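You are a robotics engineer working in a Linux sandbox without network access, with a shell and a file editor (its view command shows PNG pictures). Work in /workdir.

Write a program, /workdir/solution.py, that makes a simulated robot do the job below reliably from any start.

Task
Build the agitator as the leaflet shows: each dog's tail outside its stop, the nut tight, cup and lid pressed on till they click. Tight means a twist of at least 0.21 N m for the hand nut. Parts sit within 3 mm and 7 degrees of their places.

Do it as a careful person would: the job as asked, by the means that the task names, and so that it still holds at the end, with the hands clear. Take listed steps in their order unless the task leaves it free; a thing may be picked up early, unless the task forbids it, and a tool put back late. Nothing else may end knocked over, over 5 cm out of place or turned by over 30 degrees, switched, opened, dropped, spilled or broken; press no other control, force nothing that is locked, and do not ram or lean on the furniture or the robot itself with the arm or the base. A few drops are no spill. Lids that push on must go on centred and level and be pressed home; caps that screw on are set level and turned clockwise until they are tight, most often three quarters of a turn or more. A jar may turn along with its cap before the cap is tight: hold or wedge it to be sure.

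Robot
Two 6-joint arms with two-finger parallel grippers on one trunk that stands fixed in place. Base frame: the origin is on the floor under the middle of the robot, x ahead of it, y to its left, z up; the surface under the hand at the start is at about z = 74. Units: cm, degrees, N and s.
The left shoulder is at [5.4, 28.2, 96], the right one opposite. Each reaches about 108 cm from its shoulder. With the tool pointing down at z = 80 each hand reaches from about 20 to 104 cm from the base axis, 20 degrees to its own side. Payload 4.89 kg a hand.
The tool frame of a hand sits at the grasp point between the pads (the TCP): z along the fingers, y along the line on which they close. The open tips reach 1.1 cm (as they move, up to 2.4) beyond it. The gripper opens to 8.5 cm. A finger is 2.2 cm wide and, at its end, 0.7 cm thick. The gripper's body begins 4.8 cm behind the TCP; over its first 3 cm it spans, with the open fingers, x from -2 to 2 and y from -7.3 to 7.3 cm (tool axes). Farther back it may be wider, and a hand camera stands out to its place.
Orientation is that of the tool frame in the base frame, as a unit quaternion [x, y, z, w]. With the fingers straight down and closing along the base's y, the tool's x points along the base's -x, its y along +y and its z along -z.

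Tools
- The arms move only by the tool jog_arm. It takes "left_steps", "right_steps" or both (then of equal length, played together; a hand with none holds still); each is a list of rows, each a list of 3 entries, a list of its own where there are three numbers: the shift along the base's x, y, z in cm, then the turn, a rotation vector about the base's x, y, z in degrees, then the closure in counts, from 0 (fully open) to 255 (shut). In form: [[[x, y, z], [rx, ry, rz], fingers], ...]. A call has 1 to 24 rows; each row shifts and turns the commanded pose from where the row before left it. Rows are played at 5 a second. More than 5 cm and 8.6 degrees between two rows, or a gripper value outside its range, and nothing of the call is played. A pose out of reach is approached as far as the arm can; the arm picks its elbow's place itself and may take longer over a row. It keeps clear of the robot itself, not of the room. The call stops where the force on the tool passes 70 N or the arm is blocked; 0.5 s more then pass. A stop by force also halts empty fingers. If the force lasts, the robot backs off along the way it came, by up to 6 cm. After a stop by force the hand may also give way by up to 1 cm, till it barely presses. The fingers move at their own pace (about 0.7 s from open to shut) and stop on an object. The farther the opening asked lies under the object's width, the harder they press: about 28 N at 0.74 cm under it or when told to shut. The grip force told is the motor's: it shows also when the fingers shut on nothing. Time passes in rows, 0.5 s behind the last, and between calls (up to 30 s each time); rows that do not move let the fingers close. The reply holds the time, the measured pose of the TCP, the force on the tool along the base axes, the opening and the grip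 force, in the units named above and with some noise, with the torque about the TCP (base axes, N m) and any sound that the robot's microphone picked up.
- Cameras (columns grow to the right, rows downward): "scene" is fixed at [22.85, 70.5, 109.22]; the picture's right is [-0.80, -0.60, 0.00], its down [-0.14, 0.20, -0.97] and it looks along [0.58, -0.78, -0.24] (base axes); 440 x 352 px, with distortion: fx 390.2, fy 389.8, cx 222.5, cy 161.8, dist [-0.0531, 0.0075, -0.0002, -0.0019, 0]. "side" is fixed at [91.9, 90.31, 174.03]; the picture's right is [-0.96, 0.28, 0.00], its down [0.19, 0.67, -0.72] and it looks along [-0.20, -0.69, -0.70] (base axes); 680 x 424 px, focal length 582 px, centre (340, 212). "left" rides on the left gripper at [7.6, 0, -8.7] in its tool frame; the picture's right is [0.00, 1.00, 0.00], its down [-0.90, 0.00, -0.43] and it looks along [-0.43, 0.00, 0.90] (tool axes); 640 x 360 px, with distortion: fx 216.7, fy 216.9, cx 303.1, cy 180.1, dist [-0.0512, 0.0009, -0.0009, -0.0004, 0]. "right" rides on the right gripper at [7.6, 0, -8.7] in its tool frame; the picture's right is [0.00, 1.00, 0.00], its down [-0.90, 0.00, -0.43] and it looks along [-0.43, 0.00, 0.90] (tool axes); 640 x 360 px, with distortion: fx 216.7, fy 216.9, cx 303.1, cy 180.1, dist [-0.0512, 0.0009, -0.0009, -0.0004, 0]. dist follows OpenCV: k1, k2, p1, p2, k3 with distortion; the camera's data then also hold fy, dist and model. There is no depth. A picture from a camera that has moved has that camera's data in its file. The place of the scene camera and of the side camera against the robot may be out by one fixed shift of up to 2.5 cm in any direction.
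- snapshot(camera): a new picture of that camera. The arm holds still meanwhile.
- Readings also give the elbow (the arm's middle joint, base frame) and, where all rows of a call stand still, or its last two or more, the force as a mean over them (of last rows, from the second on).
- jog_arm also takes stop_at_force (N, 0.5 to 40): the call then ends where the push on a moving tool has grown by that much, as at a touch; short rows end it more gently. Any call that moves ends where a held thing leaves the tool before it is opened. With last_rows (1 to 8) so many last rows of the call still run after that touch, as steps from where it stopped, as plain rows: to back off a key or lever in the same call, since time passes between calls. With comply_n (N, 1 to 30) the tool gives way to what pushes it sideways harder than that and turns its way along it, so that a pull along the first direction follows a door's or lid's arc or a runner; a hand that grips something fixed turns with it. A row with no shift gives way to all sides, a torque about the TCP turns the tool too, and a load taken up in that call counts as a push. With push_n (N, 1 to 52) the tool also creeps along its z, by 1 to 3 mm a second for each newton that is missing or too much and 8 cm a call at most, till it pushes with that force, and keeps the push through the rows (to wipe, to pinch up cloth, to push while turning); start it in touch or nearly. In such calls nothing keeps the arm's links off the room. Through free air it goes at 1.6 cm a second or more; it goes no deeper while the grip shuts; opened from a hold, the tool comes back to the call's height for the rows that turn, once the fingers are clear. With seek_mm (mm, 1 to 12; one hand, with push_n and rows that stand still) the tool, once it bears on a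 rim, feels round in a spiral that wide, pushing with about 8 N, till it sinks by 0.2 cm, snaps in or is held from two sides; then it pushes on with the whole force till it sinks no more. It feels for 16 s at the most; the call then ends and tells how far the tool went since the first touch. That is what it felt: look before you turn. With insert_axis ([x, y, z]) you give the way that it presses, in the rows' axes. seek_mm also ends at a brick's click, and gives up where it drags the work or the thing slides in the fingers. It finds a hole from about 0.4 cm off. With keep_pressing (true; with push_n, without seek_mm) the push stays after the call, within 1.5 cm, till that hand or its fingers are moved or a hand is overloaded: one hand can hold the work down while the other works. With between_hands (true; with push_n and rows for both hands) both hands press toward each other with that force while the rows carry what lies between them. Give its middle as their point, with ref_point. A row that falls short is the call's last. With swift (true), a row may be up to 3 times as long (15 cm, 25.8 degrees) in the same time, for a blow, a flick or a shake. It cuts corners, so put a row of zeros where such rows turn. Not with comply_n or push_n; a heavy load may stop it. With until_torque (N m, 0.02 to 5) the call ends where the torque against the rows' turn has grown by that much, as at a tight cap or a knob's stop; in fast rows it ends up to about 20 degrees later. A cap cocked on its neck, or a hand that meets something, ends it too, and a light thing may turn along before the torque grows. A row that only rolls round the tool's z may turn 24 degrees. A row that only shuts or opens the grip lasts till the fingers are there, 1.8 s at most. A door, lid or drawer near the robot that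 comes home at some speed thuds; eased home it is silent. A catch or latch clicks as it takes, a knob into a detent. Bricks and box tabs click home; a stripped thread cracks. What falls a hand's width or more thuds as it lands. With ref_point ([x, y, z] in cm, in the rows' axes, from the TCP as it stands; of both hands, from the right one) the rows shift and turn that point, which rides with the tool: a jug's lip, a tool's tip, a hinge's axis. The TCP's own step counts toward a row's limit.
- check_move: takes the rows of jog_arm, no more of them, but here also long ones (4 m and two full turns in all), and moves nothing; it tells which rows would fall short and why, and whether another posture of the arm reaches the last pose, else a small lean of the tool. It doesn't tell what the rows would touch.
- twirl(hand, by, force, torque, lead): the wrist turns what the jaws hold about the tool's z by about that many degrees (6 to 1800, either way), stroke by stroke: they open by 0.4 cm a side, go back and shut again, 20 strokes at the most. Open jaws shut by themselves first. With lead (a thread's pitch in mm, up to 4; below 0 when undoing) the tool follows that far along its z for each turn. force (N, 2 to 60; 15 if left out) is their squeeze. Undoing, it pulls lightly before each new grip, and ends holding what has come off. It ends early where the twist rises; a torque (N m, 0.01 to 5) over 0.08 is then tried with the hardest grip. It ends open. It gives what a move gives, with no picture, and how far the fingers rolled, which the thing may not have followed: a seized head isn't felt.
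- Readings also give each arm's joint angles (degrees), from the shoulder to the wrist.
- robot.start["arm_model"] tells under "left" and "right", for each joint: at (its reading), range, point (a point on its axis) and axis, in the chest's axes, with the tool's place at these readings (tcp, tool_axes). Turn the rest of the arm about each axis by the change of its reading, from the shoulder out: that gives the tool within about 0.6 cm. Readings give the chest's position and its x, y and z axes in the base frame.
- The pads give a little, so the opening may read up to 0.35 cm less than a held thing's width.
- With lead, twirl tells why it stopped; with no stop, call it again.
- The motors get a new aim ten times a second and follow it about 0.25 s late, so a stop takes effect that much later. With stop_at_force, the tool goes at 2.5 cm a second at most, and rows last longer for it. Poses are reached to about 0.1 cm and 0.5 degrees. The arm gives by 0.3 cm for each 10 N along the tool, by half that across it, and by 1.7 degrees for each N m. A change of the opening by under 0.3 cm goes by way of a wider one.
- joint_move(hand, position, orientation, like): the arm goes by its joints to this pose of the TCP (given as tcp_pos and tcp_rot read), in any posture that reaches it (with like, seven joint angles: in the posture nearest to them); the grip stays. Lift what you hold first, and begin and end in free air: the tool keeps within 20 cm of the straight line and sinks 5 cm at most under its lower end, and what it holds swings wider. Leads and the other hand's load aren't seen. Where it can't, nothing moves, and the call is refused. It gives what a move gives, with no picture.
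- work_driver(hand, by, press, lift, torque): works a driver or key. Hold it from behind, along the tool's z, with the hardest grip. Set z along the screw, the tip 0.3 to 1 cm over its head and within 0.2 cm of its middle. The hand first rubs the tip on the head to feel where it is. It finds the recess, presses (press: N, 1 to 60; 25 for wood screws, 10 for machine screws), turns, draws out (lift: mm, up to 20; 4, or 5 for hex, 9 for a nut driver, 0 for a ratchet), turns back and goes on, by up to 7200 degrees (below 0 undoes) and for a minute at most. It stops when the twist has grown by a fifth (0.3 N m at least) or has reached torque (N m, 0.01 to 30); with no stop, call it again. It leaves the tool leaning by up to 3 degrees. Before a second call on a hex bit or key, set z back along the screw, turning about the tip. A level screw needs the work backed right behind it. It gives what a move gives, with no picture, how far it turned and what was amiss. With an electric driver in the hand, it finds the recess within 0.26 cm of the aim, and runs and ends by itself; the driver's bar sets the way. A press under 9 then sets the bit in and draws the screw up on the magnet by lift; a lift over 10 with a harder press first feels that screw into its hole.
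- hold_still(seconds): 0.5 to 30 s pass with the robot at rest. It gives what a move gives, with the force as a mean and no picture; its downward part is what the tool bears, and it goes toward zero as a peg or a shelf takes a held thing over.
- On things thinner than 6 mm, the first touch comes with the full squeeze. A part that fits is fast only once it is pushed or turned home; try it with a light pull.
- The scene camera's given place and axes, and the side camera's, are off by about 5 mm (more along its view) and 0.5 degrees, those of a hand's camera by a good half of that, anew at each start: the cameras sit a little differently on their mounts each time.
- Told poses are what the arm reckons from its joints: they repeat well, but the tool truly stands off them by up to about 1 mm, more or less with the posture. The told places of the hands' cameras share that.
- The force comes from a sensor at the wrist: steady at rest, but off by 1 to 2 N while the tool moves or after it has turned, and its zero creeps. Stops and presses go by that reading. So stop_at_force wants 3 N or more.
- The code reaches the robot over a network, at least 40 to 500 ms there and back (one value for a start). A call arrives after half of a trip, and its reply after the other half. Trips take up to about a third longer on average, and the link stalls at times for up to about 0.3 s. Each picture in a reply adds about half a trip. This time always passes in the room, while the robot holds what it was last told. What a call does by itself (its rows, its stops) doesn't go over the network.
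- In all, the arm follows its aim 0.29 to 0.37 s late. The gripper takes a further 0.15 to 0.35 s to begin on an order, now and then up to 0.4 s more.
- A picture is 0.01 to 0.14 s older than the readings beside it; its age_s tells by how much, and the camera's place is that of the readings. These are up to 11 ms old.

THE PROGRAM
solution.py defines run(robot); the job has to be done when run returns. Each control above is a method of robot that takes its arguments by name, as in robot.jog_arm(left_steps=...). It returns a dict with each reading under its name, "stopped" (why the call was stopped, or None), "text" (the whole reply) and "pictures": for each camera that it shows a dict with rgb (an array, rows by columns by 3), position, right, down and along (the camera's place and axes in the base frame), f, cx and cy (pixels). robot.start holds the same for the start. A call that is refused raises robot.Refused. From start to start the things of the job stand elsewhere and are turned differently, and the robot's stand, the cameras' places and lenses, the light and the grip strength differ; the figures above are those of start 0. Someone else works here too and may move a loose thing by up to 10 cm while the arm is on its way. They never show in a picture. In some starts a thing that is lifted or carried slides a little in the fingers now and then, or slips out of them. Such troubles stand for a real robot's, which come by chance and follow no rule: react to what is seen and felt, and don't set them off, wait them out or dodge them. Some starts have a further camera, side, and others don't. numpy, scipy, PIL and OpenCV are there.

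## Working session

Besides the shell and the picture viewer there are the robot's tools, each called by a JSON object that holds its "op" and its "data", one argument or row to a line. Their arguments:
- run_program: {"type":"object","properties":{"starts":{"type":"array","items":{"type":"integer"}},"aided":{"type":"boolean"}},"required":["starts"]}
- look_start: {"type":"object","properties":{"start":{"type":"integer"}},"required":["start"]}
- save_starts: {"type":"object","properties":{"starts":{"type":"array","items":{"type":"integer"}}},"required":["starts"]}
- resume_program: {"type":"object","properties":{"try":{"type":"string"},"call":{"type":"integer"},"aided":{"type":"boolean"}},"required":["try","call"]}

Start 0 reads:
time_s: 0.0
left_tcp_pos: [64.44, 25.86, 102.36]
left_tcp_rot: [0.0, 1.0, 0.0, 0.0]
left_wrist_force: [0.0, 0.0, 0.0]
left_ft_torque: [0.0, 0.0, 0.0]
left_gripper_width: 8.52
left_gripper_force: 0.1
left_joint angles: [2.7, 15.5, 0.0, 89.9, 105.4, 90.0, 2.7]
left_elbow: [17.32, 40.8, 137.0]
right_tcp_pos: [64.28, -36.95, 112.68]
right_tcp_rot: [0.0, 1.0, -0.001, 0.001]
right_wrist_force: [0.0, 0.0, 0.0]
right_ft_torque: [0.0, 0.0, 0.0]
right_gripper_width: 8.52
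right_gripper_force: 0.0
right_joint angles: [-8.2, 10.5, 0.0, 80.9, 91.4, 90.1, -8.2]
right_elbow: [13.82, -42.38, 137.8]
chest position: [-0.01, -0.0, 96.0]
chest axes: [[1.0, 0.0, 0.0], [0.0, 1.0, 0.0], [0.0, 0.0, 1.0]]
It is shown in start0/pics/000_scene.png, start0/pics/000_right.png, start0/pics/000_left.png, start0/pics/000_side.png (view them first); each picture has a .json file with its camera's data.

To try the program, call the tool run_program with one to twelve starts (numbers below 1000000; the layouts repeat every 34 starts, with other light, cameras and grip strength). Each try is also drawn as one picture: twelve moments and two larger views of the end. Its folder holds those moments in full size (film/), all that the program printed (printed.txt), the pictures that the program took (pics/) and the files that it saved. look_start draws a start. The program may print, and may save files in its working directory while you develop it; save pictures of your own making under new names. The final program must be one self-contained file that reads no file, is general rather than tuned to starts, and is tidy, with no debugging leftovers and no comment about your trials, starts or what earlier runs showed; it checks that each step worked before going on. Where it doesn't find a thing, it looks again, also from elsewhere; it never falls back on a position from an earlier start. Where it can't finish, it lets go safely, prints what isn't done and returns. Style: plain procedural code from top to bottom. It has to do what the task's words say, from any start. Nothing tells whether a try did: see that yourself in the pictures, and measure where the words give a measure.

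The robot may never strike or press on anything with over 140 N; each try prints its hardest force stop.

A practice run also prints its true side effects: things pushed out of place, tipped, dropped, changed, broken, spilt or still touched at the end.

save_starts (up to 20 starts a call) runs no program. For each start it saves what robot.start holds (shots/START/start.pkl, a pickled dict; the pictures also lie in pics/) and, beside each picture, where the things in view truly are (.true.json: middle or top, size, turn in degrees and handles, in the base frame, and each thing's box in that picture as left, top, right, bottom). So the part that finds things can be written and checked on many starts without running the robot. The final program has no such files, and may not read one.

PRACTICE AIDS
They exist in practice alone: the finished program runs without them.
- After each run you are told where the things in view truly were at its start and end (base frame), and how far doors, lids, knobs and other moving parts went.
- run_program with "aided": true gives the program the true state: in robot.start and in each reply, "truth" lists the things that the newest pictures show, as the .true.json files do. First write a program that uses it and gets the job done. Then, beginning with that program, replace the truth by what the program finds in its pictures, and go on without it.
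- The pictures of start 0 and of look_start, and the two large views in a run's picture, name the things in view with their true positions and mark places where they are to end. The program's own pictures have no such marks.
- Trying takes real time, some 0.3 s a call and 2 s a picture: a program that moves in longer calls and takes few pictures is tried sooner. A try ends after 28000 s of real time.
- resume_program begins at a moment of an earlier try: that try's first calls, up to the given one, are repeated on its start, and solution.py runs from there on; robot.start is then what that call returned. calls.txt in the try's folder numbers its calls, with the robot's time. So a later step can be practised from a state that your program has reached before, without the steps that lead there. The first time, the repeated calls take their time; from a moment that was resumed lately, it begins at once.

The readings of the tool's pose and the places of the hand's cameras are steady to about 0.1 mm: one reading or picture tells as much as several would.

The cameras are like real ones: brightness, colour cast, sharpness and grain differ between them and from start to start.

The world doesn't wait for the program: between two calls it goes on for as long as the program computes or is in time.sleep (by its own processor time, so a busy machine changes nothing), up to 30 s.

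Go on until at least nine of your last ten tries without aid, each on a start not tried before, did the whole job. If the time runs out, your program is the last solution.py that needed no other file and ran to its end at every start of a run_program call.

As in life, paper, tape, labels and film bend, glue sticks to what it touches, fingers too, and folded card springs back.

```bash
cd /workdir; ls -laR . | head -50; for f in start0/pics/*.json; do echo $f; cat $f; echo; done; nproc; free -g
```

```text
.:
total 16
drwxr-xr-x  4 agent agent 4096 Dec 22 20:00 .
drwxr-xr-x 22 root  root  4096 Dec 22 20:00 ..
drwxr-xr-x  2 agent agent 4096 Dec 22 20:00 pics
drwxr-xr-x  3 agent agent 4096 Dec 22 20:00 start0

./pics:
total 8
drwxr-xr-x 2 agent agent 4096 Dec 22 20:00 .
drwxr-xr-x 4 agent agent 4096 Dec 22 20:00 ..

./start0:
total 12
drwxr-xr-x 3 agent agent 4096 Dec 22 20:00 .
drwxr-xr-x 4 agent agent 4096 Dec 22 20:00 ..
drwxr-xr-x 2 agent agent 4096 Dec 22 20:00 pics

./start0/pics:
total 1200
drwxr-xr-x 2 agent agent   4096 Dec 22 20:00 .
drwxr-xr-x 3 agent agent   4096 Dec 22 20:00 ..
-rw-r--r-- 1 agent agent    273 Jan  1  1970 000_left.json
-rw-r--r-- 1 agent agent 344847 Jan  1  1970 000_left.png
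-rw-r--r-- 1 agent agent    276 Jan  1  1970 000_right.json
-rw-r--r-- 1 agent agent 266206 Jan  1  1970 000_right.png
-rw-r--r-- 1 agent agent    273 Jan  1  1970 000_scene.json
-rw-r--r-- 1 agent agent 241626 Jan  1  1970 000_scene.png
-rw-r--r-- 1 agent agent    194 Jan  1  1970 000_side.json
-rw-r--r-- 1 agent agent 345384 Jan  1  1970 000_side.png
start0/pics/000_left.json
{"position": [56.75, 25.93, 110.96], "right": [-0.0003, 1.0, 0.0002], "down": [0.9025, 0.0002, 0.4308], "along": [0.4308, 0.0004, -0.9025], "f": 216.7, "cx": 303.1, "cy": 180.1, "fy": 216.9, "dist": [-0.0512, 0.0009, -0.0009, -0.0004, 0], "model": "radial", "age_s": 0.045}
start0/pics/000_right.json
{"position": [56.65, -36.98, 121.33], "right": [-0.0004, 1.0, -0.0019], "down": [0.9021, 0.0013, 0.4316], "along": [0.4316, -0.0015, -0.9021], "f": 216.7, "cx": 303.1, "cy": 180.1, "fy": 216.9, "dist": [-0.0512, 0.0009, -0.0009, -0.0004, 0], "model": "radial", "age_s": 0.042}
start0/pics/000_scene.json
{"position": [22.85, 70.5, 109.22], "right": [-0.8029, -0.5961, 0.0], "down": [-0.145, 0.1953, -0.97], "along": [0.5782, -0.7788, -0.2433], "f": 390.2, "cx": 222.5, "cy": 161.8, "fy": 389.8, "dist": [-0.0531, 0.0075, -0.0002, -0.0019, 0], "model": "radial", "age_s": 0.099}
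start0/pics/000_side.json
{"position": [91.9, 90.31, 174.03], "right": [-0.9604, 0.2785, 0.0], "down": [0.1941, 0.6695, -0.717], "along": [-0.1997, -0.6886, -0.6971], "f": 582.5, "cx": 340.0, "cy": 212.0, "age_s": 0.062}
2
               total        used        free      shared  buff/cache   available
Mem:               3           0           3           0           0           3
Swap:              0           0           0
```

View /workdir/start0/pics/000_scene.png

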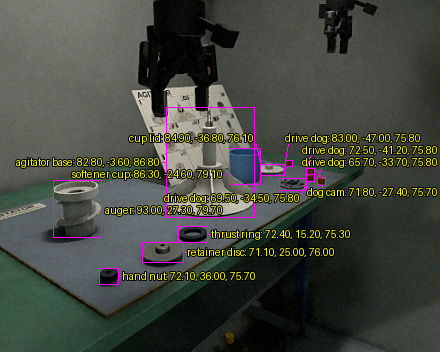

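View /workdir/start0/pics/000_right.png

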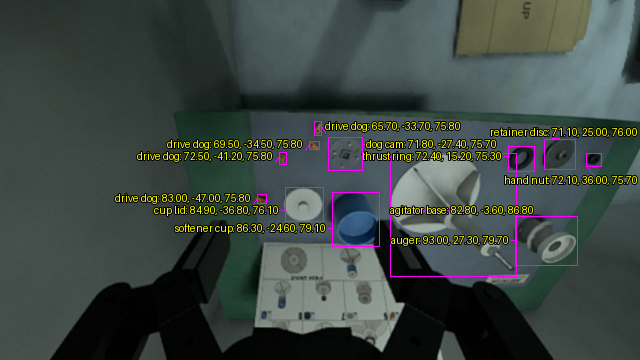

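View /workdir/start0/pics/000_left.png

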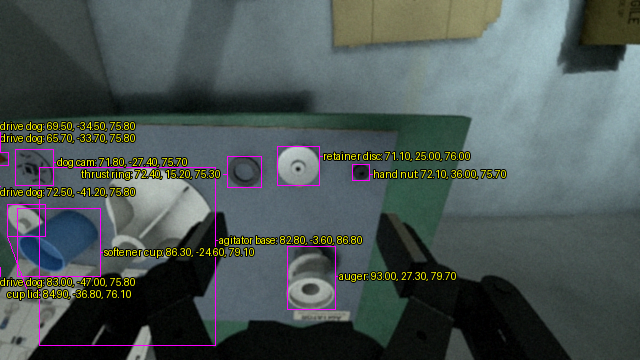

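View /workdir/start0/pics/000_side.png

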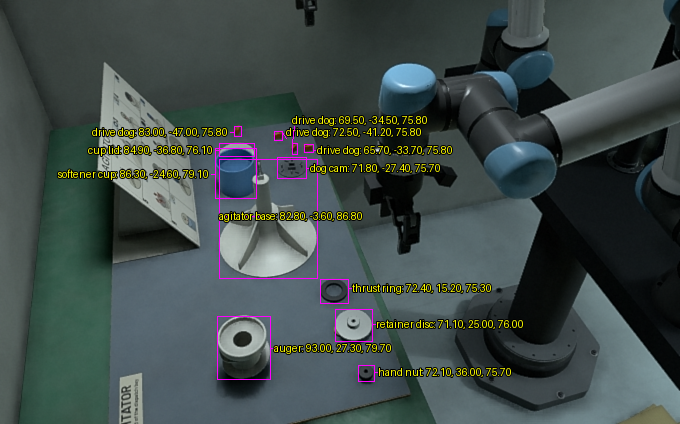

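{"op": "save_starts", "data": {
  "starts": [0,1,2,3,4,5,6,7,8,9,10,11,12,13,14,15,16,17,18,19]
}}

```text
shots/0: start.pkl, pics/000_scene.true.json, pics/000_right.true.json, pics/000_left.true.json, pics/000_side.true.json
shots/1: start.pkl, pics/000_scene.true.json, pics/000_right.true.json, pics/000_left.true.json, pics/000_side.true.json
shots/2: start.pkl, pics/000_scene.true.json, pics/000_right.true.json, pics/000_left.true.json, pics/000_side.true.json
shots/3: start.pkl, pics/000_scene.true.json, pics/000_right.true.json, pics/000_left.true.json, pics/000_side.true.json
shots/4: start.pkl, pics/000_scene.true.json, pics/000_right.true.json, pics/000_left.true.json, pics/000_side.true.json
shots/5: start.pkl, pics/000_scene.true.json, pics/000_right.true.json, pics/000_left.true.json, pics/000_side.true.json
shots/6: start.pkl, pics/000_scene.true.json, pics/000_right.true.json, pics/000_left.true.json, pics/000_side.true.json
shots/7: start.pkl, pics/000_scene.true.json, pics/000_right.true.json, pics/000_left.true.json, pics/000_side.true.json
shots/8: start.pkl, pics/000_scene.true.json, pics/000_right.true.json, pics/000_left.true.json, pics/000_side.true.json
shots/9: start.pkl, pics/000_scene.true.json, pics/000_right.true.json, pics/000_left.true.json, pics/000_side.true.json
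shots/10: start.pkl, pics/000_scene.true.json, pics/000_right.true.json, pics/000_left.true.json, pics/000_side.true.json
shots/11: start.pkl, pics/000_scene.true.json, pics/000_right.true.json, pics/000_left.true.json, pics/000_side.true.json
shots/12: start.pkl, pics/000_scene.true.json, pics/000_right.true.json, pics/000_left.true.json, pics/000_side.true.json
shots/13: start.pkl, pics/000_scene.true.json, pics/000_right.true.json, pics/000_left.true.json, pics/000_side.true.json
shots/14: start.pkl, pics/000_scene.true.json, pics/000_right.true.json, pics/000_left.true.json, pics/000_side.true.json
shots/15: start.pkl, pics/000_scene.true.json, pics/000_right.true.json, pics/000_left.true.json, pics/000_side.true.json
shots/16: start.pkl, pics/000_scene.true.json, pics/000_right.true.json, pics/000_left.true.json, pics/000_side.true.json
shots/17: start.pkl, pics/000_scene.true.json, pics/000_right.true.json, pics/000_left.true.json, pics/000_side.true.json
shots/18: start.pkl, pics/000_scene.true.json, pics/000_right.true.json, pics/000_left.true.json, pics/000_side.true.json
shots/19: start.pkl, pics/000_scene.true.json, pics/000_right.true.json, pics/000_left.true.json, pics/000_side.true.json
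```

{"op": "look_start", "data": {
  "start": 1
}}

```text
time_s: 0.0
left_tcp_pos: [61.02, 18.22, 104.58]
left_tcp_rot: [0.0, 1.0, 0.0, 0.0]
left_wrist_force: [0.0, 0.0, 0.0]
left_ft_torque: [0.0, 0.0, 0.0]
left_gripper_width: 8.53
left_gripper_force: 0.1
left_joint angles: [10.4, 13.8, 0.0, 88.6, 102.4, 90.0, 10.5]
left_elbow: [15.89, 39.5, 137.31]
right_tcp_pos: [50.33, -24.69, 112.26]
right_tcp_rot: [0.0, 1.0, 0.0, 0.001]
right_wrist_force: [0.0, 0.0, 0.0]
right_ft_torque: [0.0, 0.0, 0.0]
right_gripper_width: 8.53
right_gripper_force: 0.1
right_joint angles: [5.0, -4.8, 0.0, 97.6, 92.9, 90.0, 5.0]
right_elbow: [2.41, -41.6, 138.41]
chest position: [0.01, -0.0, 96.01]
chest axes: [[1.0, 0.0, 0.0], [0.0, 1.0, 0.0], [0.0, 0.0, 1.0]]
pictures: runs/002_start1/pics/000_scene.png, runs/002_start1/pics/000_right.png, runs/002_start1/pics/000_left.png, runs/002_start1/pics/000_side.png
```

```bash
cd /workdir; cat shots/0/pics/000_right.true.json; echo; python3 -c "
import pickle
d=pickle.load(open('shots/0/start.pkl','rb'))
for k,v in d.items():
    if k=='pictures':
        for c,p in v.items(): print(c,{a:(b if a!='rgb' else b.shape) for a,b in p.items()})
    else: print(k,v)
"; python3 -c "import cv2,scipy,numpy,sys;print(cv2.__version__,scipy.__version__,numpy.__version__,sys.version)"; pip list 2>/dev/null
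```

```text
{"time_s": 0.0, "things": [{"name": "agitator base", "centre": [82.8, -3.6, 86.8], "size": [22.4, 22.4, 23.8], "yaw": -92.0, "tilt": 0, "foot_top_z": [74.9, 98.7], "box": [390, 153, 516, 276]}, {"name": "thrust ring", "centre": [72.4, 15.2, 75.3], "size": [5.8, 5.8, 0.9], "yaw": -92.0, "tilt": 0, "foot_top_z": [74.9, 75.8], "box": [508, 146, 534, 171]}, {"name": "auger", "centre": [93.0, 27.3, 79.7], "size": [9.1, 9.1, 9.7], "yaw": -91.0, "tilt": 0, "foot_top_z": [74.9, 84.6], "box": [515, 216, 577, 265]}, {"name": "dog cam", "centre": [71.8, -27.4, 75.7], "size": [7.6, 7.6, 1.6], "yaw": 166.0, "tilt": 0, "foot_top_z": [74.9, 76.5], "box": [328, 137, 362, 170]}, {"name": "drive dog", "centre": [65.7, -33.7, 75.8], "size": [1.4, 2.4, 1.8], "yaw": 94.0, "tilt": 0, "foot_top_z": [74.9, 76.7], "box": [314, 121, 321, 135]}, {"name": "drive dog", "centre": [72.5, -41.2, 75.8], "size": [1.4, 2.4, 1.8], "yaw": -54.0, "tilt": 0, "foot_top_z": [74.9, 76.7], "box": [279, 152, 286, 164]}, {"name": "drive dog", "centre": [69.5, -34.5, 75.8], "size": [1.4, 2.4, 1.8], "yaw": -10.0, "tilt": 0, "foot_top_z": [74.9, 76.7], "box": [309, 141, 319, 149]}, {"name": "drive dog", "centre": [83.0, -47.0, 75.8], "size": [1.4, 2.4, 1.8], "yaw": 165.0, "tilt": 0, "foot_top_z": [74.9, 76.7], "box": [257, 194, 266, 203]}, {"name": "retainer disc", "centre": [71.1, 25.0, 76.0], "size": [7.4, 7.4, 2.2], "yaw": 134.0, "tilt": 0, "foot_top_z": [74.9, 77.1], "box": [544, 139, 575, 169]}, {"name": "hand nut", "centre": [72.1, 36.0, 75.7], "size": [2.8, 2.7, 1.6], "yaw": 169.0, "tilt": 0, "foot_top_z": [74.9, 76.5], "box": [586, 153, 601, 166]}, {"name": "softener cup", "centre": [86.3, -24.6, 79.1], "size": [9.5, 9.5, 8.5], "yaw": 174.0, "tilt": 0, "foot_top_z": [74.9, 83.4], "box": [332, 192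, 379, 246]}, {"name": "cup lid", "centre": [84.9, -36.8, 76.1], "size": [9.5, 9.5, 2.4], "yaw": 0.0, "tilt": 0, "foot_top_z": [74.9, 77.3], "box": [285, 187, 323, 221]}]}
stopped None
text time_s: 0.0
left_tcp_pos: [64.44, 25.86, 102.36]
left_tcp_rot: [0.0, 1.0, 0.0, 0.0]
left_wrist_force: [0.0, 0.0, 0.0]
left_ft_torque: [0.0, 0.0, 0.0]
left_gripper_width: 8.52
left_gripper_force: 0.1
left_joint angles: [2.7, 15.5, 0.0, 89.9, 105.4, 90.0, 2.7]
left_elbow: [17.32, 40.8, 137.0]
right_tcp_pos: [64.28, -36.95, 112.68]
right_tcp_rot: [0.0, 1.0, -0.001, 0.001]
right_wrist_force: [0.0, 0.0, 0.0]
right_ft_torque: [0.0, 0.0, 0.0]
right_gripper_width: 8.52
right_gripper_force: 0.0
right_joint angles: [-8.2, 10.5, 0.0, 80.9, 91.4, 90.1, -8.2]
right_elbow: [13.82, -42.38, 137.8]
chest position: [-0.01, -0.0, 96.0]
chest axes: [[1.0, 0.0, 0.0], [0.0, 1.0, 0.0], [0.0, 0.0, 1.0]]
time_s 0.0
left_tcp_pos [64.44, 25.86, 102.36]
left_tcp_rot [0.0, 1.0, 0.0, 0.0]
left_wrist_force [0.0, 0.0, 0.0]
left_ft_torque [0.0, 0.0, 0.0]
left_gripper_width 8.52
left_gripper_force 0.1
left_joint angles [2.7, 15.5, 0.0, 89.9, 105.4, 90.0, 2.7]
left_elbow [17.32, 40.8, 137.0]
right_tcp_pos [64.28, -36.95, 112.68]
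right_tcp_rot [0.0, 1.0, -0.001, 0.001]
right_wrist_force [0.0, 0.0, 0.0]
right_ft_torque [0.0, 0.0, 0.0]
right_gripper_width 8.52
right_gripper_force 0.0
right_joint angles [-8.2, 10.5, 0.0, 80.9, 91.4, 90.1, -8.2]
right_elbow [13.82, -42.38, 137.8]
chest position [-0.01, -0.0, 96.0]
chest axes [[1.0, 0.0, 0.0], [0.0, 1.0, 0.0], [0.0, 0.0, 1.0]]
scene {'position': array([ 22.85,  70.5 , 109.22]), 'right': array([-0.8029, -0.5961,  0.    ]), 'down': array([-0.145 ,  0.1953, -0.97  ]), 'along': array([ 0.5782, -0.7788, -0.2433]), 'f': 390.2, 'cx': 222.5, 'cy': 161.8, 'fy': 389.8, 'dist': array([-0.0531,  0.0075, -0.0002, -0.0019,  0.    ]), 'model': 'radial', 'age_s': 0.099, 'rgb': (352, 440, 3)}
right {'position': array([ 56.65, -36.98, 121.33]), 'right': array([-4.0e-04,  1.0e+00, -1.9e-03]), 'down': array([0.9021, 0.0013, 0.4316]), 'along': array([ 0.4316, -0.0015, -0.9021]), 'f': 216.7, 'cx': 303.1, 'cy': 180.1, 'fy': 216.9, 'dist': array([-0.0512,  0.0009, -0.0009, -0.0004,  0.    ]), 'model': 'radial', 'age_s': 0.042, 'rgb': (360, 640, 3)}
left {'position': array([ 56.75,  25.93, 110.96]), 'right': array([-3.e-04,  1.e+00,  2.e-04]), 'down': array([9.025e-01, 2.000e-04, 4.308e-01]), 'along': array([ 4.308e-01,  4.000e-04, -9.025e-01]), 'f': 216.7, 'cx': 303.1, 'cy': 180.1, 'fy': 216.9, 'dist': array([-0.0512,  0.0009, -0.0009, -0.0004,  0.    ]), 'model': 'radial', 'age_s': 0.045, 'rgb': (360, 640, 3)}
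side {'position': array([ 91.9 ,  90.31, 174.03]), 'right': array([-0.9604,  0.2785,  0.    ]), 'down': array([ 0.1941,  0.6695, -0.717 ]), 'along': array([-0.1997, -0.6886, -0.6971]), 'f': 582.5, 'cx': 340.0, 'cy': 212.0, 'age_s': 0.062, 'rgb': (424, 680, 3)}
arm_model {'left': {'at': [2.68, 15.45, 0.0, 89.92, 105.39, 89.99, 2.67], 'range': [[-170.0, 170.0], [-95.0, 112.0], [0.0, 0.0], [2.0, 164.0], [-66.0, 273.0], [-170.0, 170.0], [-175.0, 175.0]], 'point': [[6.0, 42.0, 0.0], [5.36, 28.21, 0.0], [5.36, 28.21, 0.0], [17.28, 40.77, 40.96], [55.04, 39.01, 30.57], [54.44, 26.32, 30.57], [64.44, 25.85, 20.57]], 'axis': [[0.0, 0.0, -1.0], [0.0467, 0.9989, 0.0], [0.0, 0.0, 0.0], [0.0467, 0.9989, 0.0], [-0.0467, -0.9989, 0.0], [0.9989, -0.0467, 0.0003], [-0.0003, 0.0001, 1.0]], 'slides': [False, False, False, False, False, False, False], 'tcp': [64.44, 25.85, 6.37], 'tool_axes': [[-1.0, 0.0002, -0.0003], [0.0002, 1.0, -0.0001], [0.0003, -0.0001, -1.0]]}, 'right': {'at': [-8.23, 10.49, 0.0, 80.86, 91.44, 90.13, -8.24], 'range': [[-170.0, 170.0], [-95.0, 112.0], [0.0, 0.0], [2.0, 164.0], [-66.0, 273.0], [-170.0, 170.0], [-175.0, 175.0]], 'point': [[6.0, -42.0, 0.0], [7.98, -28.34, 0.0], [7.98, -28.34, 0.0], [13.76, -42.42, 41.79], [52.55, -48.03, 40.86], [54.37, -35.46, 40.86], [64.27, -36.91, 30.87]], 'axis': [[0.0, 0.0, 1.0], [0.1432, 0.9897, 0.0], [0.0, 0.0, 0.0], [0.1432, 0.9897, 0.0], [-0.1432, -0.9897, 0.0], [-0.9897, 0.1432, -0.0014], [0.0011, -0.0024, -1.0]], 'slides': [False, False, False, False, False, False, False], 'tcp': [64.29, -36.95, 16.67], 'tool_axes': [[-1.0, -0.0001, -0.0011], [-0.0001, 1.0, -0.0024], [0.0011, -0.0024, -1.0]]}}
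4.12.0 1.16.1 2.3.5 3.13.15 (main, Aug  5 2026, 12:25:43) [GCC 15.3.0]
```

View /workdir/runs/002_start1/pics/000_side.png

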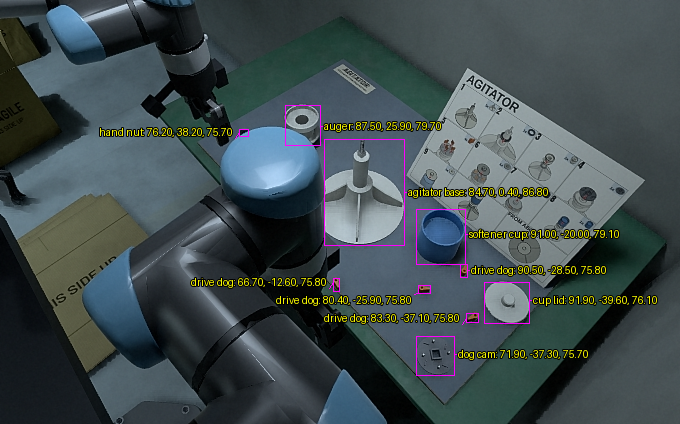

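View /workdir/runs/002_start1/pics/000_right.png

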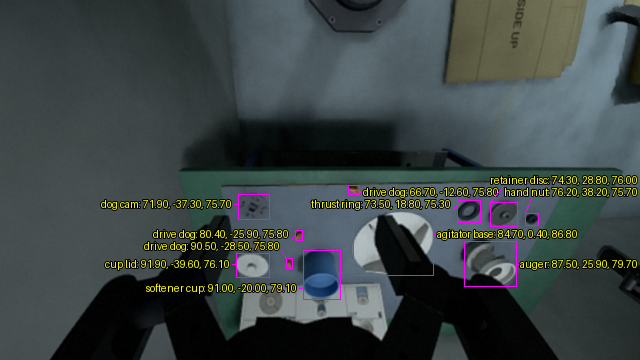

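{"op": "save_starts", "data": {
  "starts": [20,21,22,23,24,25,26,27,28,29,30,31,32,33]
}}

```text
shots/20: start.pkl, pics/000_scene.true.json, pics/000_right.true.json, pics/000_left.true.json, pics/000_side.true.json
shots/21: start.pkl, pics/000_scene.true.json, pics/000_right.true.json, pics/000_left.true.json, pics/000_side.true.json
shots/22: start.pkl, pics/000_scene.true.json, pics/000_right.true.json, pics/000_left.true.json, pics/000_side.true.json
shots/23: start.pkl, pics/000_scene.true.json, pics/000_right.true.json, pics/000_left.true.json, pics/000_side.true.json
shots/24: start.pkl, pics/000_scene.true.json, pics/000_right.true.json, pics/000_left.true.json, pics/000_side.true.json
shots/25: start.pkl, pics/000_scene.true.json, pics/000_right.true.json, pics/000_left.true.json, pics/000_side.true.json
shots/26: start.pkl, pics/000_scene.true.json, pics/000_right.true.json, pics/000_left.true.json, pics/000_side.true.json
shots/27: start.pkl, pics/000_scene.true.json, pics/000_right.true.json, pics/000_left.true.json, pics/000_side.true.json
shots/28: start.pkl, pics/000_scene.true.json, pics/000_right.true.json, pics/000_left.true.json, pics/000_side.true.json
shots/29: start.pkl, pics/000_scene.true.json, pics/000_right.true.json, pics/000_left.true.json, pics/000_side.true.json
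shots/30: start.pkl, pics/000_scene.true.json, pics/000_right.true.json, pics/000_left.true.json, pics/000_side.true.json
shots/31: start.pkl, pics/000_scene.true.json, pics/000_right.true.json, pics/000_left.true.json, pics/000_side.true.json
shots/32: start.pkl, pics/000_scene.true.json, pics/000_right.true.json, pics/000_left.true.json, pics/000_side.true.json
shots/33: start.pkl, pics/000_scene.true.json, pics/000_right.true.json, pics/000_left.true.json, pics/000_side.true.json
```

```bash
cd /workdir; cat > lay.py <<'E'
import json,glob,pickle,numpy as np
for s in range(34):
    try: d=pickle.load(open(f'shots/{s}/start.pkl','rb'))
    except: continue
    th={}
    for f in glob.glob(f'shots/{s}/pics/*.true.json'):
        for t in json.load(open(f))['things']:
            th[(t['name'],tuple(t['centre']))]=t
    print('== ',s,list(d['pictures']),d['left_tcp_pos'],d['right_tcp_pos'],d['chest position'])
    print('   ',' | '.join(f"{k[0].split()[-1]} {k[1][0]:.0f},{k[1][1]:.0f} y{t['yaw']:.0f}" for k,t in sorted(th.items())))
    print('   ', set((t['name'].split()[-1],tuple(t['size']),t['foot_top_z'][0]) for t in th.values()) if s<3 else set((t['foot_top_z'][0]) for t in th.values()))
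E
python3 lay.py
```

```text
==  0 ['scene', 'right', 'left', 'side'] [64.44, 25.86, 102.36] [64.28, -36.95, 112.68] [-0.01, -0.0, 96.0]
    base 83,-4 y-92 | auger 93,27 y-91 | lid 85,-37 y0 | cam 72,-27 y166 | dog 66,-34 y94 | dog 70,-34 y-10 | dog 72,-41 y-54 | dog 83,-47 y165 | nut 72,36 y169 | disc 71,25 y134 | cup 86,-25 y174 | ring 72,15 y-92
    {('cam', (7.6, 7.6, 1.6), 74.9), ('cup', (9.5, 9.5, 8.5), 74.9), ('disc', (7.4, 7.4, 2.2), 74.9), ('lid', (9.5, 9.5, 2.4), 74.9), ('nut', (2.8, 2.7, 1.6), 74.9), ('ring', (5.8, 5.8, 0.9), 74.9), ('auger', (9.1, 9.1, 9.7), 74.9), ('base', (22.4, 22.4, 23.8), 74.9), ('dog', (1.4, 2.4, 1.8), 74.9)}
==  1 ['scene', 'right', 'left', 'side'] [61.02, 18.22, 104.58] [50.33, -24.69, 112.26] [0.01, -0.0, 96.01]
    base 85,0 y-89 | auger 88,26 y25 | lid 92,-40 y93 | cam 72,-37 y144 | dog 67,-13 y-179 | dog 80,-26 y-116 | dog 83,-37 y97 | dog 90,-28 y-40 | nut 76,38 y-113 | disc 74,29 y-89 | cup 91,-20 y-89 | ring 74,19 y-89
    {('cam', (7.6, 7.6, 1.6), 74.9), ('cup', (9.5, 9.5, 8.5), 74.9), ('disc', (7.4, 7.4, 2.2), 74.9), ('lid', (9.5, 9.5, 2.4), 74.9), ('nut', (2.8, 2.7, 1.6), 74.9), ('ring', (5.8, 5.8, 0.9), 74.9), ('auger', (9.1, 9.1, 9.7), 74.9), ('base', (22.4, 22.4, 23.8), 74.9), ('dog', (1.4, 2.4, 1.8), 74.9)}
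==  2 ['scene', 'right', 'left', 'side'] [54.3, 13.87, 109.63] [55.8, -29.44, 107.12] [-0.02, -0.01, 96.01]
    base 79,-6 y-91 | auger 79,17 y37 | lid 83,-44 y11 | cam 70,-30 y37 | dog 60,-37 y-21 | dog 61,-31 y44 | dog 68,-38 y136 | dog 90,-24 y157 | nut 81,27 y-25 | disc 65,24 y-76 | cup 66,-48 y75 | ring 80,36 y143
    {('cam', (7.6, 7.6, 1.6), 74.9), ('cup', (9.5, 9.5, 8.5), 74.9), ('disc', (7.4, 7.4, 2.2), 74.9), ('lid', (9.5, 9.5, 2.4), 74.9), ('nut', (2.8, 2.7, 1.6), 74.9), ('ring', (5.8, 5.8, 0.9), 74.9), ('auger', (9.1, 9.1, 9.7), 74.9), ('base', (22.4, 22.4, 23.8), 74.9), ('dog', (1.4, 2.4, 1.8), 74.9)}
==  3 ['scene', 'right', 'left', 'side'] [54.29, 13.94, 105.83] [55.72, -33.68, 108.63] [-0.01, -0.01, 96.01]
    base 81,-0 y-85 | auger 84,24 y81 | lid 89,-43 y68 | cam 71,-42 y-170 | dog 69,-35 y3 | dog 70,-25 y-168 | dog 74,-21 y-124 | dog 76,-30 y-112 | nut 67,40 y79 | disc 76,44 y-133 | cup 90,-23 y-73 | ring 73,22 y10
    {74.9}
==  4 ['scene', 'right', 'left', 'side'] [69.14, 32.4, 104.17] [52.85, -18.74, 109.38] [-0.02, -0.01, 96.01]
    base 81,0 y-90 | auger 87,21 y26 | lid 80,-42 y174 | cam 75,-23 y34 | dog 63,-15 y-14 | dog 64,-38 y42 | dog 68,-36 y0 | dog 86,-30 y-122 | nut 75,39 y-123 | disc 87,35 y-43 | cup 87,-20 y-90 | ring 70,19 y-90
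    {74.9}
==  5 ['scene', 'right', 'left', 'side'] [46.89, 7.21, 112.63] [45.1, -38.96, 107.71] [-0.01, -0.0, 96.0]
    base 83,-15 y-90 | auger 72,26 y-12 | lid 86,-51 y77 | cam 78,-36 y11 | dog 64,-41 y34 | dog 68,-48 y2 | dog 73,-48 y170 | dog 94,-48 y172 | nut 87,4 y-78 | disc 69,10 y89 | cup 89,-36 y-90 | ring 84,11 y24
    {74.9}
==  6 ['scene', 'right', 'left', 'side'] [54.8, 11.69, 108.96] [55.58, -39.51, 102.45] [-0.0, -0.01, 96.01]
    base 86,-6 y-85 | auger 95,22 y-88 | lid 85,-43 y-108 | cam 79,-26 y-85 | dog 69,-23 y4 | dog 71,-41 y84 | dog 76,-48 y-43 | dog 99,-47 y84 | nut 86,17 y17 | disc 81,36 y-112 | cup 94,-26 y-85 | ring 70,16 y49
    {74.9}
==  7 ['scene', 'right', 'left', 'side'] [55.07, 10.41, 111.43] [54.49, -41.99, 109.65] [-0.01, -0.0, 96.01]
    base 84,-2 y-90 | auger 86,24 y93 | lid 89,-35 y-90 | cam 72,-42 y-73 | dog 66,-20 y9 | dog 72,-22 y140 | dog 75,-31 y-68 | dog 84,-45 y117 | nut 76,24 y-176 | disc 70,36 y-33 | cup 90,-22 y-90 | ring 82,36 y147
    {74.9}
==  8 ['scene', 'right', 'left', 'side'] [61.11, 14.0, 105.4] [64.11, -40.58, 108.29] [0.0, 0.01, 96.02]
    base 87,-7 y-87 | auger 92,26 y-93 | lid 93,-39 y-166 | cam 79,-27 y-87 | dog 71,-24 y-162 | dog 72,-45 y105 | dog 82,-44 y-173 | dog 90,-50 y110 | nut 80,29 y-160 | disc 69,21 y84 | cup 94,-27 y-87 | ring 89,15 y177
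    {74.9}
==  9 ['scene', 'right', 'left', 'side'] [57.12, 16.45, 105.97] [65.83, -34.9, 102.44] [0.03, -0.01, 96.0]
    base 86,-4 y-89 | auger 95,25 y83 | lid 94,-43 y179 | cam 77,-24 y-54 | dog 69,-42 y-80 | dog 79,-43 y-119 | dog 83,-40 y38 | dog 94,-33 y-33 | nut 84,36 y118 | disc 72,28 y50 | cup 93,-25 y-89 | ring 84,29 y104
    {74.9}
==  10 ['scene', 'right', 'left', 'side'] [58.59, 22.55, 105.25] [53.06, -30.4, 109.34] [-0.0, -0.0, 96.01]
    base 81,-5 y-93 | auger 94,15 y120 | lid 74,-41 y1 | cam 68,-25 y16 | dog 61,-39 y88 | dog 79,-25 y166 | dog 83,-48 y176 | dog 84,-36 y-149 | nut 75,21 y180 | disc 92,28 y71 | cup 87,-28 y5 | ring 72,31 y-50
    {74.9}
==  11 ['scene', 'right', 'left', 'side'] [53.67, 16.18, 110.51] [54.11, -31.6, 107.28] [-0.01, -0.0, 95.99]
    base 78,-1 y-89 | auger 89,21 y-11 | lid 76,-42 y-86 | cam 64,-21 y83 | dog 61,3 y-173 | dog 69,-41 y169 | dog 87,-35 y165 | dog 92,-34 y-179 | nut 73,41 y98 | disc 65,32 y171 | cup 84,-26 y90 | ring 83,34 y47
    {74.9}
==  12 ['scene', 'right', 'left', 'side'] [52.71, 19.06, 106.53] [50.88, -23.46, 112.84] [-0.01, -0.0, 95.99]
    base 79,6 y-92 | auger 84,42 y-16 | lid 78,-37 y-111 | cam 69,-13 y-92 | dog 62,-24 y84 | dog 66,-28 y164 | dog 76,-22 y10 | dog 82,-24 y-19 | nut 63,24 y50 | disc 69,39 y170 | cup 84,-15 y-92 | ring 72,48 y-51
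    {74.9}
==  13 ['scene', 'right', 'left', 'side'] [61.08, 19.45, 102.32] [65.14, -40.14, 102.45] [0.01, -0.01, 96.0]
    base 81,2 y-91 | board 89,2 y-91 | auger 92,26 y-25 | lid 86,-41 y-97 | cam 68,-29 y-172 | dog 62,-20 y28 | dog 64,-6 y-143 | dog 80,-31 y126 | dog 90,-28 y-29 | nut 79,25 y-135 | disc 90,38 y-12 | cup 80,-22 y105 | ring 70,36 y134
    {74.9, 74.0}
==  14 ['scene', 'right', 'left', 'side'] [61.67, 23.43, 106.47] [52.67, -34.28, 109.96] [0.0, -0.01, 96.01]
    base 80,-2 y-91 | auger 91,25 y109 | lid 87,-41 y-100 | cam 69,-44 y-123 | dog 62,-22 y137 | dog 62,-31 y154 | dog 67,-21 y-150 | dog 73,-29 y131 | nut 91,16 y-30 | disc 77,43 y-90 | cup 85,-22 y-91 | ring 76,18 y167
    {74.9}
==  15 ['scene', 'right', 'left', 'side'] [66.45, 28.66, 105.36] [61.05, -29.03, 112.41] [0.01, -0.0, 95.98]
    base 86,-4 y-94 | auger 96,28 y43 | lid 88,-38 y-94 | cam 76,-24 y162 | dog 70,-42 y-165 | dog 74,-43 y167 | dog 80,-43 y170 | dog 86,-46 y-176 | nut 80,38 y-71 | disc 74,24 y122 | cup 90,-25 y-94 | ring 89,17 y-121
    {74.9}
==  16 ['scene', 'right', 'left', 'side'] [58.95, 20.34, 110.89] [63.49, -40.16, 103.36] [-0.0, -0.01, 95.99]
    base 78,-1 y-90 | auger 86,34 y174 | lid 87,-41 y72 | cam 72,-26 y-170 | dog 61,-31 y-104 | dog 61,-27 y153 | dog 71,-42 y156 | dog 76,-44 y-23 | nut 71,21 y60 | disc 69,32 y-180 | cup 84,-22 y-90 | ring 62,20 y167
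    {74.9}
==  17 ['scene', 'right', 'left', 'side'] [60.01, 14.75, 110.4] [64.84, -47.68, 112.09] [-0.01, 0.01, 96.0]
    base 79,-8 y-92 | auger 82,19 y0 | lid 81,-44 y-89 | cam 70,-27 y-92 | dog 61,-29 y-80 | dog 64,-41 y-108 | dog 66,-45 y-146 | dog 90,-46 y9 | nut 74,33 y-56 | disc 66,26 y156 | cup 84,-29 y-92 | ring 63,12 y-17
    {74.9}
==  18 ['scene', 'right', 'left', 'side'] [56.92, 26.18, 111.14] [52.23, -20.22, 108.0] [0.01, -0.01, 96.0]
    base 87,3 y-90 | auger 89,28 y58 | lid 96,-36 y180 | cam 71,-19 y-60 | dog 76,-39 y-137 | dog 77,-34 y141 | dog 81,-15 y124 | dog 84,-35 y-176 | nut 70,37 y70 | disc 77,32 y-90 | cup 89,-22 y-167 | ring 89,42 y-25
    {74.9}
==  19 ['scene', 'right', 'left', 'side'] [57.99, 27.83, 106.97] [55.43, -27.56, 102.92] [-0.02, 0.02, 96.0]
    base 87,5 y-89 | auger 96,26 y-101 | lid 92,-37 y10 | cam 76,-19 y-18 | dog 72,-37 y-141 | dog 82,-31 y-146 | dog 84,-23 y105 | dog 90,-23 y82 | nut 68,36 y20 | disc 93,39 y-8 | cup 93,-15 y-89 | ring 77,28 y96
    {74.9}
==  20 ['scene', 'right', 'left', 'side'] [57.35, 20.6, 106.55] [60.69, -26.97, 104.13] [-0.0, 0.02, 96.0]
    base 78,1 y-88 | auger 81,26 y-177 | lid 85,-32 y-88 | cam 71,-19 y-88 | dog 72,-26 y-89 | dog 75,-41 y5 | dog 79,-40 y174 | dog 93,-37 y-177 | nut 62,37 y-46 | disc 79,44 y-95 | cup 85,-19 y-88 | ring 67,19 y-88
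    {74.9}
==  21 ['scene', 'right', 'left', 'side'] [56.75, 17.65, 110.6] [65.49, -36.6, 109.01] [-0.01, -0.0, 96.02]
    base 79,-10 y-88 | auger 85,22 y-168 | lid 88,-43 y-116 | cam 71,-29 y-88 | dog 63,-28 y88 | dog 63,-38 y141 | dog 73,-51 y-92 | dog 78,-30 y50 | nut 75,11 y-162 | disc 76,33 y89 | cup 85,-30 y-88 | ring 72,22 y-52
    {74.9}
==  22 ['scene', 'right', 'left', 'side'] [54.65, 12.51, 110.01] [63.4, -41.61, 102.58] [-0.0, -0.01, 95.99]
    base 80,-11 y-94 | auger 92,12 y-92 | lid 80,-50 y-111 | cam 70,-30 y-94 | dog 62,-28 y116 | dog 62,-22 y180 | dog 63,-38 y163 | dog 89,-45 y18 | nut 87,25 y68 | leaflet 103,-36 y-94 | disc 73,30 y3 | cup 84,-32 y-94 | ring 70,8 y-94
    {74.9}
==  23 ['scene', 'right', 'left', 'side'] [59.09, 25.62, 105.2] [49.22, -26.7, 111.95] [0.0, 0.0, 95.99]
    base 85,5 y-95 | auger 89,29 y-168 | lid 88,-29 y-95 | cam 69,-18 y-47 | dog 65,-7 y0 | dog 79,-28 y113 | dog 79,-33 y-65 | dog 84,-37 y117 | nut 99,26 y-41 | disc 90,42 y-97 | cup 90,-16 y-95 | ring 73,37 y-24
    {74.9}
==  24 ['scene', 'right', 'left', 'side'] [55.39, 8.51, 101.86] [63.59, -43.07, 104.48] [-0.01, 0.0, 96.0]
    base 88,-9 y-89 | auger 93,17 y111 | lid 96,-43 y7 | cam 82,-51 y29 | dog 70,-37 y110 | dog 76,-27 y178 | dog 81,-37 y161 | dog 87,-41 y-118 | nut 91,31 y-175 | disc 81,34 y47 | cup 94,-30 y-89 | ring 72,20 y-152
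    {74.9}
==  25 ['scene', 'right', 'left', 'side'] [54.85, 11.52, 111.51] [48.9, -27.48, 108.7] [-0.01, -0.0, 95.98]
    base 83,-4 y-88 | auger 82,18 y0 | lid 88,-46 y-177 | cam 76,-47 y-87 | dog 67,-21 y127 | dog 68,-44 y-3 | dog 89,-36 y-143 | dog 96,-36 y-44 | nut 86,35 y115 | disc 68,24 y-5 | cup 90,-25 y-88 | ring 72,33 y-71
    {74.9}
==  26 ['scene', 'right', 'left', 'side'] [60.14, 25.14, 101.86] [60.29, -29.17, 108.4] [0.01, -0.01, 95.99]
    base 81,-1 y-93 | auger 92,21 y158 | lid 85,-34 y-93 | cam 64,-24 y-79 | dog 70,-43 y-24 | dog 73,-22 y27 | dog 73,-27 y29 | dog 85,-42 y-62 | nut 68,35 y-2 | disc 85,34 y-166 | cup 81,-23 y176 | ring 77,26 y-3
    {74.9}
==  27 ['scene', 'right', 'left', 'side'] [47.38, 2.13, 110.73] [49.13, -42.69, 105.21] [0.01, 0.0, 96.01]
    base 79,-14 y-88 | auger 88,13 y90 | lid 84,-54 y-25 | cam 66,-55 y-34 | dog 61,-33 y-24 | dog 71,-36 y53 | dog 71,-46 y123 | dog 75,-54 y-98 | nut 72,19 y106 | disc 68,8 y20 | cup 83,-40 y-162 | ring 75,29 y-136
    {74.9}
==  28 ['scene', 'right', 'left', 'side'] [61.57, 24.34, 110.44] [64.76, -24.96, 103.81] [0.01, 0.01, 96.01]
    base 79,10 y-87 | auger 88,32 y-135 | lid 86,-24 y-87 | cam 70,-13 y62 | dog 67,-32 y-143 | dog 73,-30 y-71 | dog 75,-34 y-83 | dog 84,-33 y27 | nut 81,48 y82 | disc 71,37 y68 | cup 83,-12 y96 | ring 70,47 y6
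    {74.9}
==  29 ['scene', 'right', 'left', 'side'] [53.48, 16.77, 107.89] [62.4, -33.74, 109.66] [-0.0, 0.01, 96.01]
    base 80,6 y-86 | auger 90,27 y14 | lid 88,-32 y-64 | cam 74,-20 y-161 | dog 64,-29 y123 | dog 65,-23 y90 | dog 66,-34 y-20 | dog 71,-35 y-173 | nut 62,26 y109 | disc 66,38 y180 | cup 87,-14 y-86 | ring 78,33 y156
    {74.9}
==  30 ['scene', 'right', 'left', 'side'] [54.07, 14.83, 106.76] [51.85, -32.82, 103.73] [-0.01, 0.01, 95.98]
    base 81,-0 y-95 | auger 95,23 y88 | lid 84,-43 y39 | cam 71,-19 y-95 | dog 62,-38 y139 | dog 66,-30 y156 | dog 70,-34 y-7 | dog 75,-39 y-108 | nut 84,18 y65 | disc 72,38 y35 | cup 85,-21 y-95 | ring 71,19 y-95
    {74.9}
==  31 ['scene', 'right', 'left', 'side'] [59.81, 19.08, 109.59] [53.14, -17.78, 105.79] [0.01, -0.01, 95.99]
    base 81,2 y-90 | auger 93,25 y-96 | lid 82,-40 y-30 | cam 72,-17 y-90 | dog 63,-2 y85 | dog 67,-25 y-86 | dog 69,-37 y90 | dog 93,-18 y-111 | nut 64,30 y45 | disc 78,28 y144 | cup 85,-25 y-179 | ring 78,46 y115
    {74.9}
==  32 ['scene', 'right', 'left', 'side'] [30.93, 78.15, 110.06] [47.03, 6.01, 107.78] [0.01, -0.01, 96.0]
    base 52,63 y-46 | auger 43,86 y20 | lid 84,36 y83 | cam 72,25 y-171 | dog 54,38 y-101 | dog 58,44 y-140 | dog 63,31 y149 | dog 63,38 y-77 | nut 28,83 y-122 | disc 22,95 y100 | cup 67,48 y-71 | ring 37,77 y-134
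    {74.9}
==  33 ['scene', 'right', 'left', 'side'] [54.22, 14.26, 106.57] [59.56, -31.19, 109.52] [0.0, 0.01, 96.02]
    base 85,-7 y-88 | auger 90,24 y-13 | lid 95,-46 y179 | cam 82,-31 y-83 | dog 69,-38 y98 | dog 74,-41 y-100 | dog 81,-47 y73 | dog 88,-48 y-85 | nut 86,12 y-152 | disc 71,26 y-27 | cup 93,-33 y-86 | ring 70,12 y72
    {74.9}
```

```bash
cd /workdir; cat > mont.py <<'E'
import sys,cv2,numpy as np
def mont(files,out,cols,scale=1.0):
    ims=[cv2.imread(f) for f in files]
    h=max(i.shape[0] for i in ims); w=max(i.shape[1] for i in ims)
    rows=(len(ims)+cols-1)//cols
    M=np.zeros((rows*h,cols*w,3),np.uint8)
    for k,i in enumerate(ims):
        r,c=divmod(k,cols); M[r*h:r*h+i.shape[0],c*w:c*w+i.shape[1]]=i
        cv2.putText(M,files[k][-28:],(c*w+3,r*h+12),0,0.4,(0,255,255),1)
    if scale!=1: M=cv2.resize(M,None,fx=scale,fy=scale,interpolation=cv2.INTER_CUBIC if scale>1 else cv2.INTER_AREA)
    cv2.imwrite(out,M)
if __name__=='__main__':
    mont(sys.argv[4:],sys.argv[1],int(sys.argv[2]),float(sys.argv[3]))
E
ls shots/32/pics; python3 mont.py m.png 2 1 shots/32/pics/000_{scene,side,left,right}.png shots/13/pics/000_{scene,side,left,right}.png; grep -h -o '{"name": "board"[^}]*}' shots/13/pics/*.true.json; grep -h -o '{"name": "[a-z ]*leaflet"[^}]*}' shots/22/pics/*.true.json;  grep -h -o '{"name": "[a-z ]*board"[^}]*}' shots/13/pics/*.true.json
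```

```text
000_left.json
000_left.png
000_left.true.json
000_right.json
000_right.png
000_right.true.json
000_scene.json
000_scene.png
000_scene.true.json
000_side.json
000_side.png
000_side.true.json
{"name": "leaflet", "centre": [103.2, -35.6, 88.2], "size": [42.0, 19.3, 26.5], "yaw": -94.0, "tilt": 0, "foot_top_z": [74.9, 101.4], "box": [-10, 249, 220, 412]}
{"name": "leaflet", "centre": [103.2, -35.6, 88.2], "size": [42.0, 19.3, 26.5], "yaw": -94.0, "tilt": 0, "foot_top_z": [74.9, 101.4], "box": [221, 253, 466, 418]}
{"name": "leaflet", "centre": [103.2, -35.6, 88.2], "size": [42.0, 19.3, 26.5], "yaw": -94.0, "tilt": 0, "foot_top_z": [74.9, 101.4], "box": [149, 97, 277, 193]}
{"name": "leaflet", "centre": [103.2, -35.6, 88.2], "size": [42.0, 19.3, 26.5], "yaw": -94.0, "tilt": 0, "foot_top_z": [74.9, 101.4], "box": [292, 255, 494, 424]}
{"name": "agitator kit board", "centre": [89.4, 2.1, 74.9], "size": [90.0, 54.0, 1.7], "yaw": -91.0, "tilt": 0, "foot_top_z": [74.0, 75.7], "box": [-17, 129, 462, 323]}
{"name": "agitator kit board", "centre": [89.4, 2.1, 74.9], "size": [90.0, 54.0, 1.7], "yaw": -91.0, "tilt": 0, "foot_top_z": [74.0, 75.7], "box": [292, 104, 673, 322]}
{"name": "agitator kit board", "centre": [89.4, 2.1, 74.9], "size": [90.0, 54.0, 1.7], "yaw": -91.0, "tilt": 0, "foot_top_z": [74.0, 75.7], "box": [71, -12, 385, 265]}
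{"name": "agitator kit board", "centre": [89.4, 2.1, 74.9], "size": [90.0, 54.0, 1.7], "yaw": -91.0, "tilt": 0, "foot_top_z": [74.0, 75.7], "box": [168, 75, 652, 424]}
```

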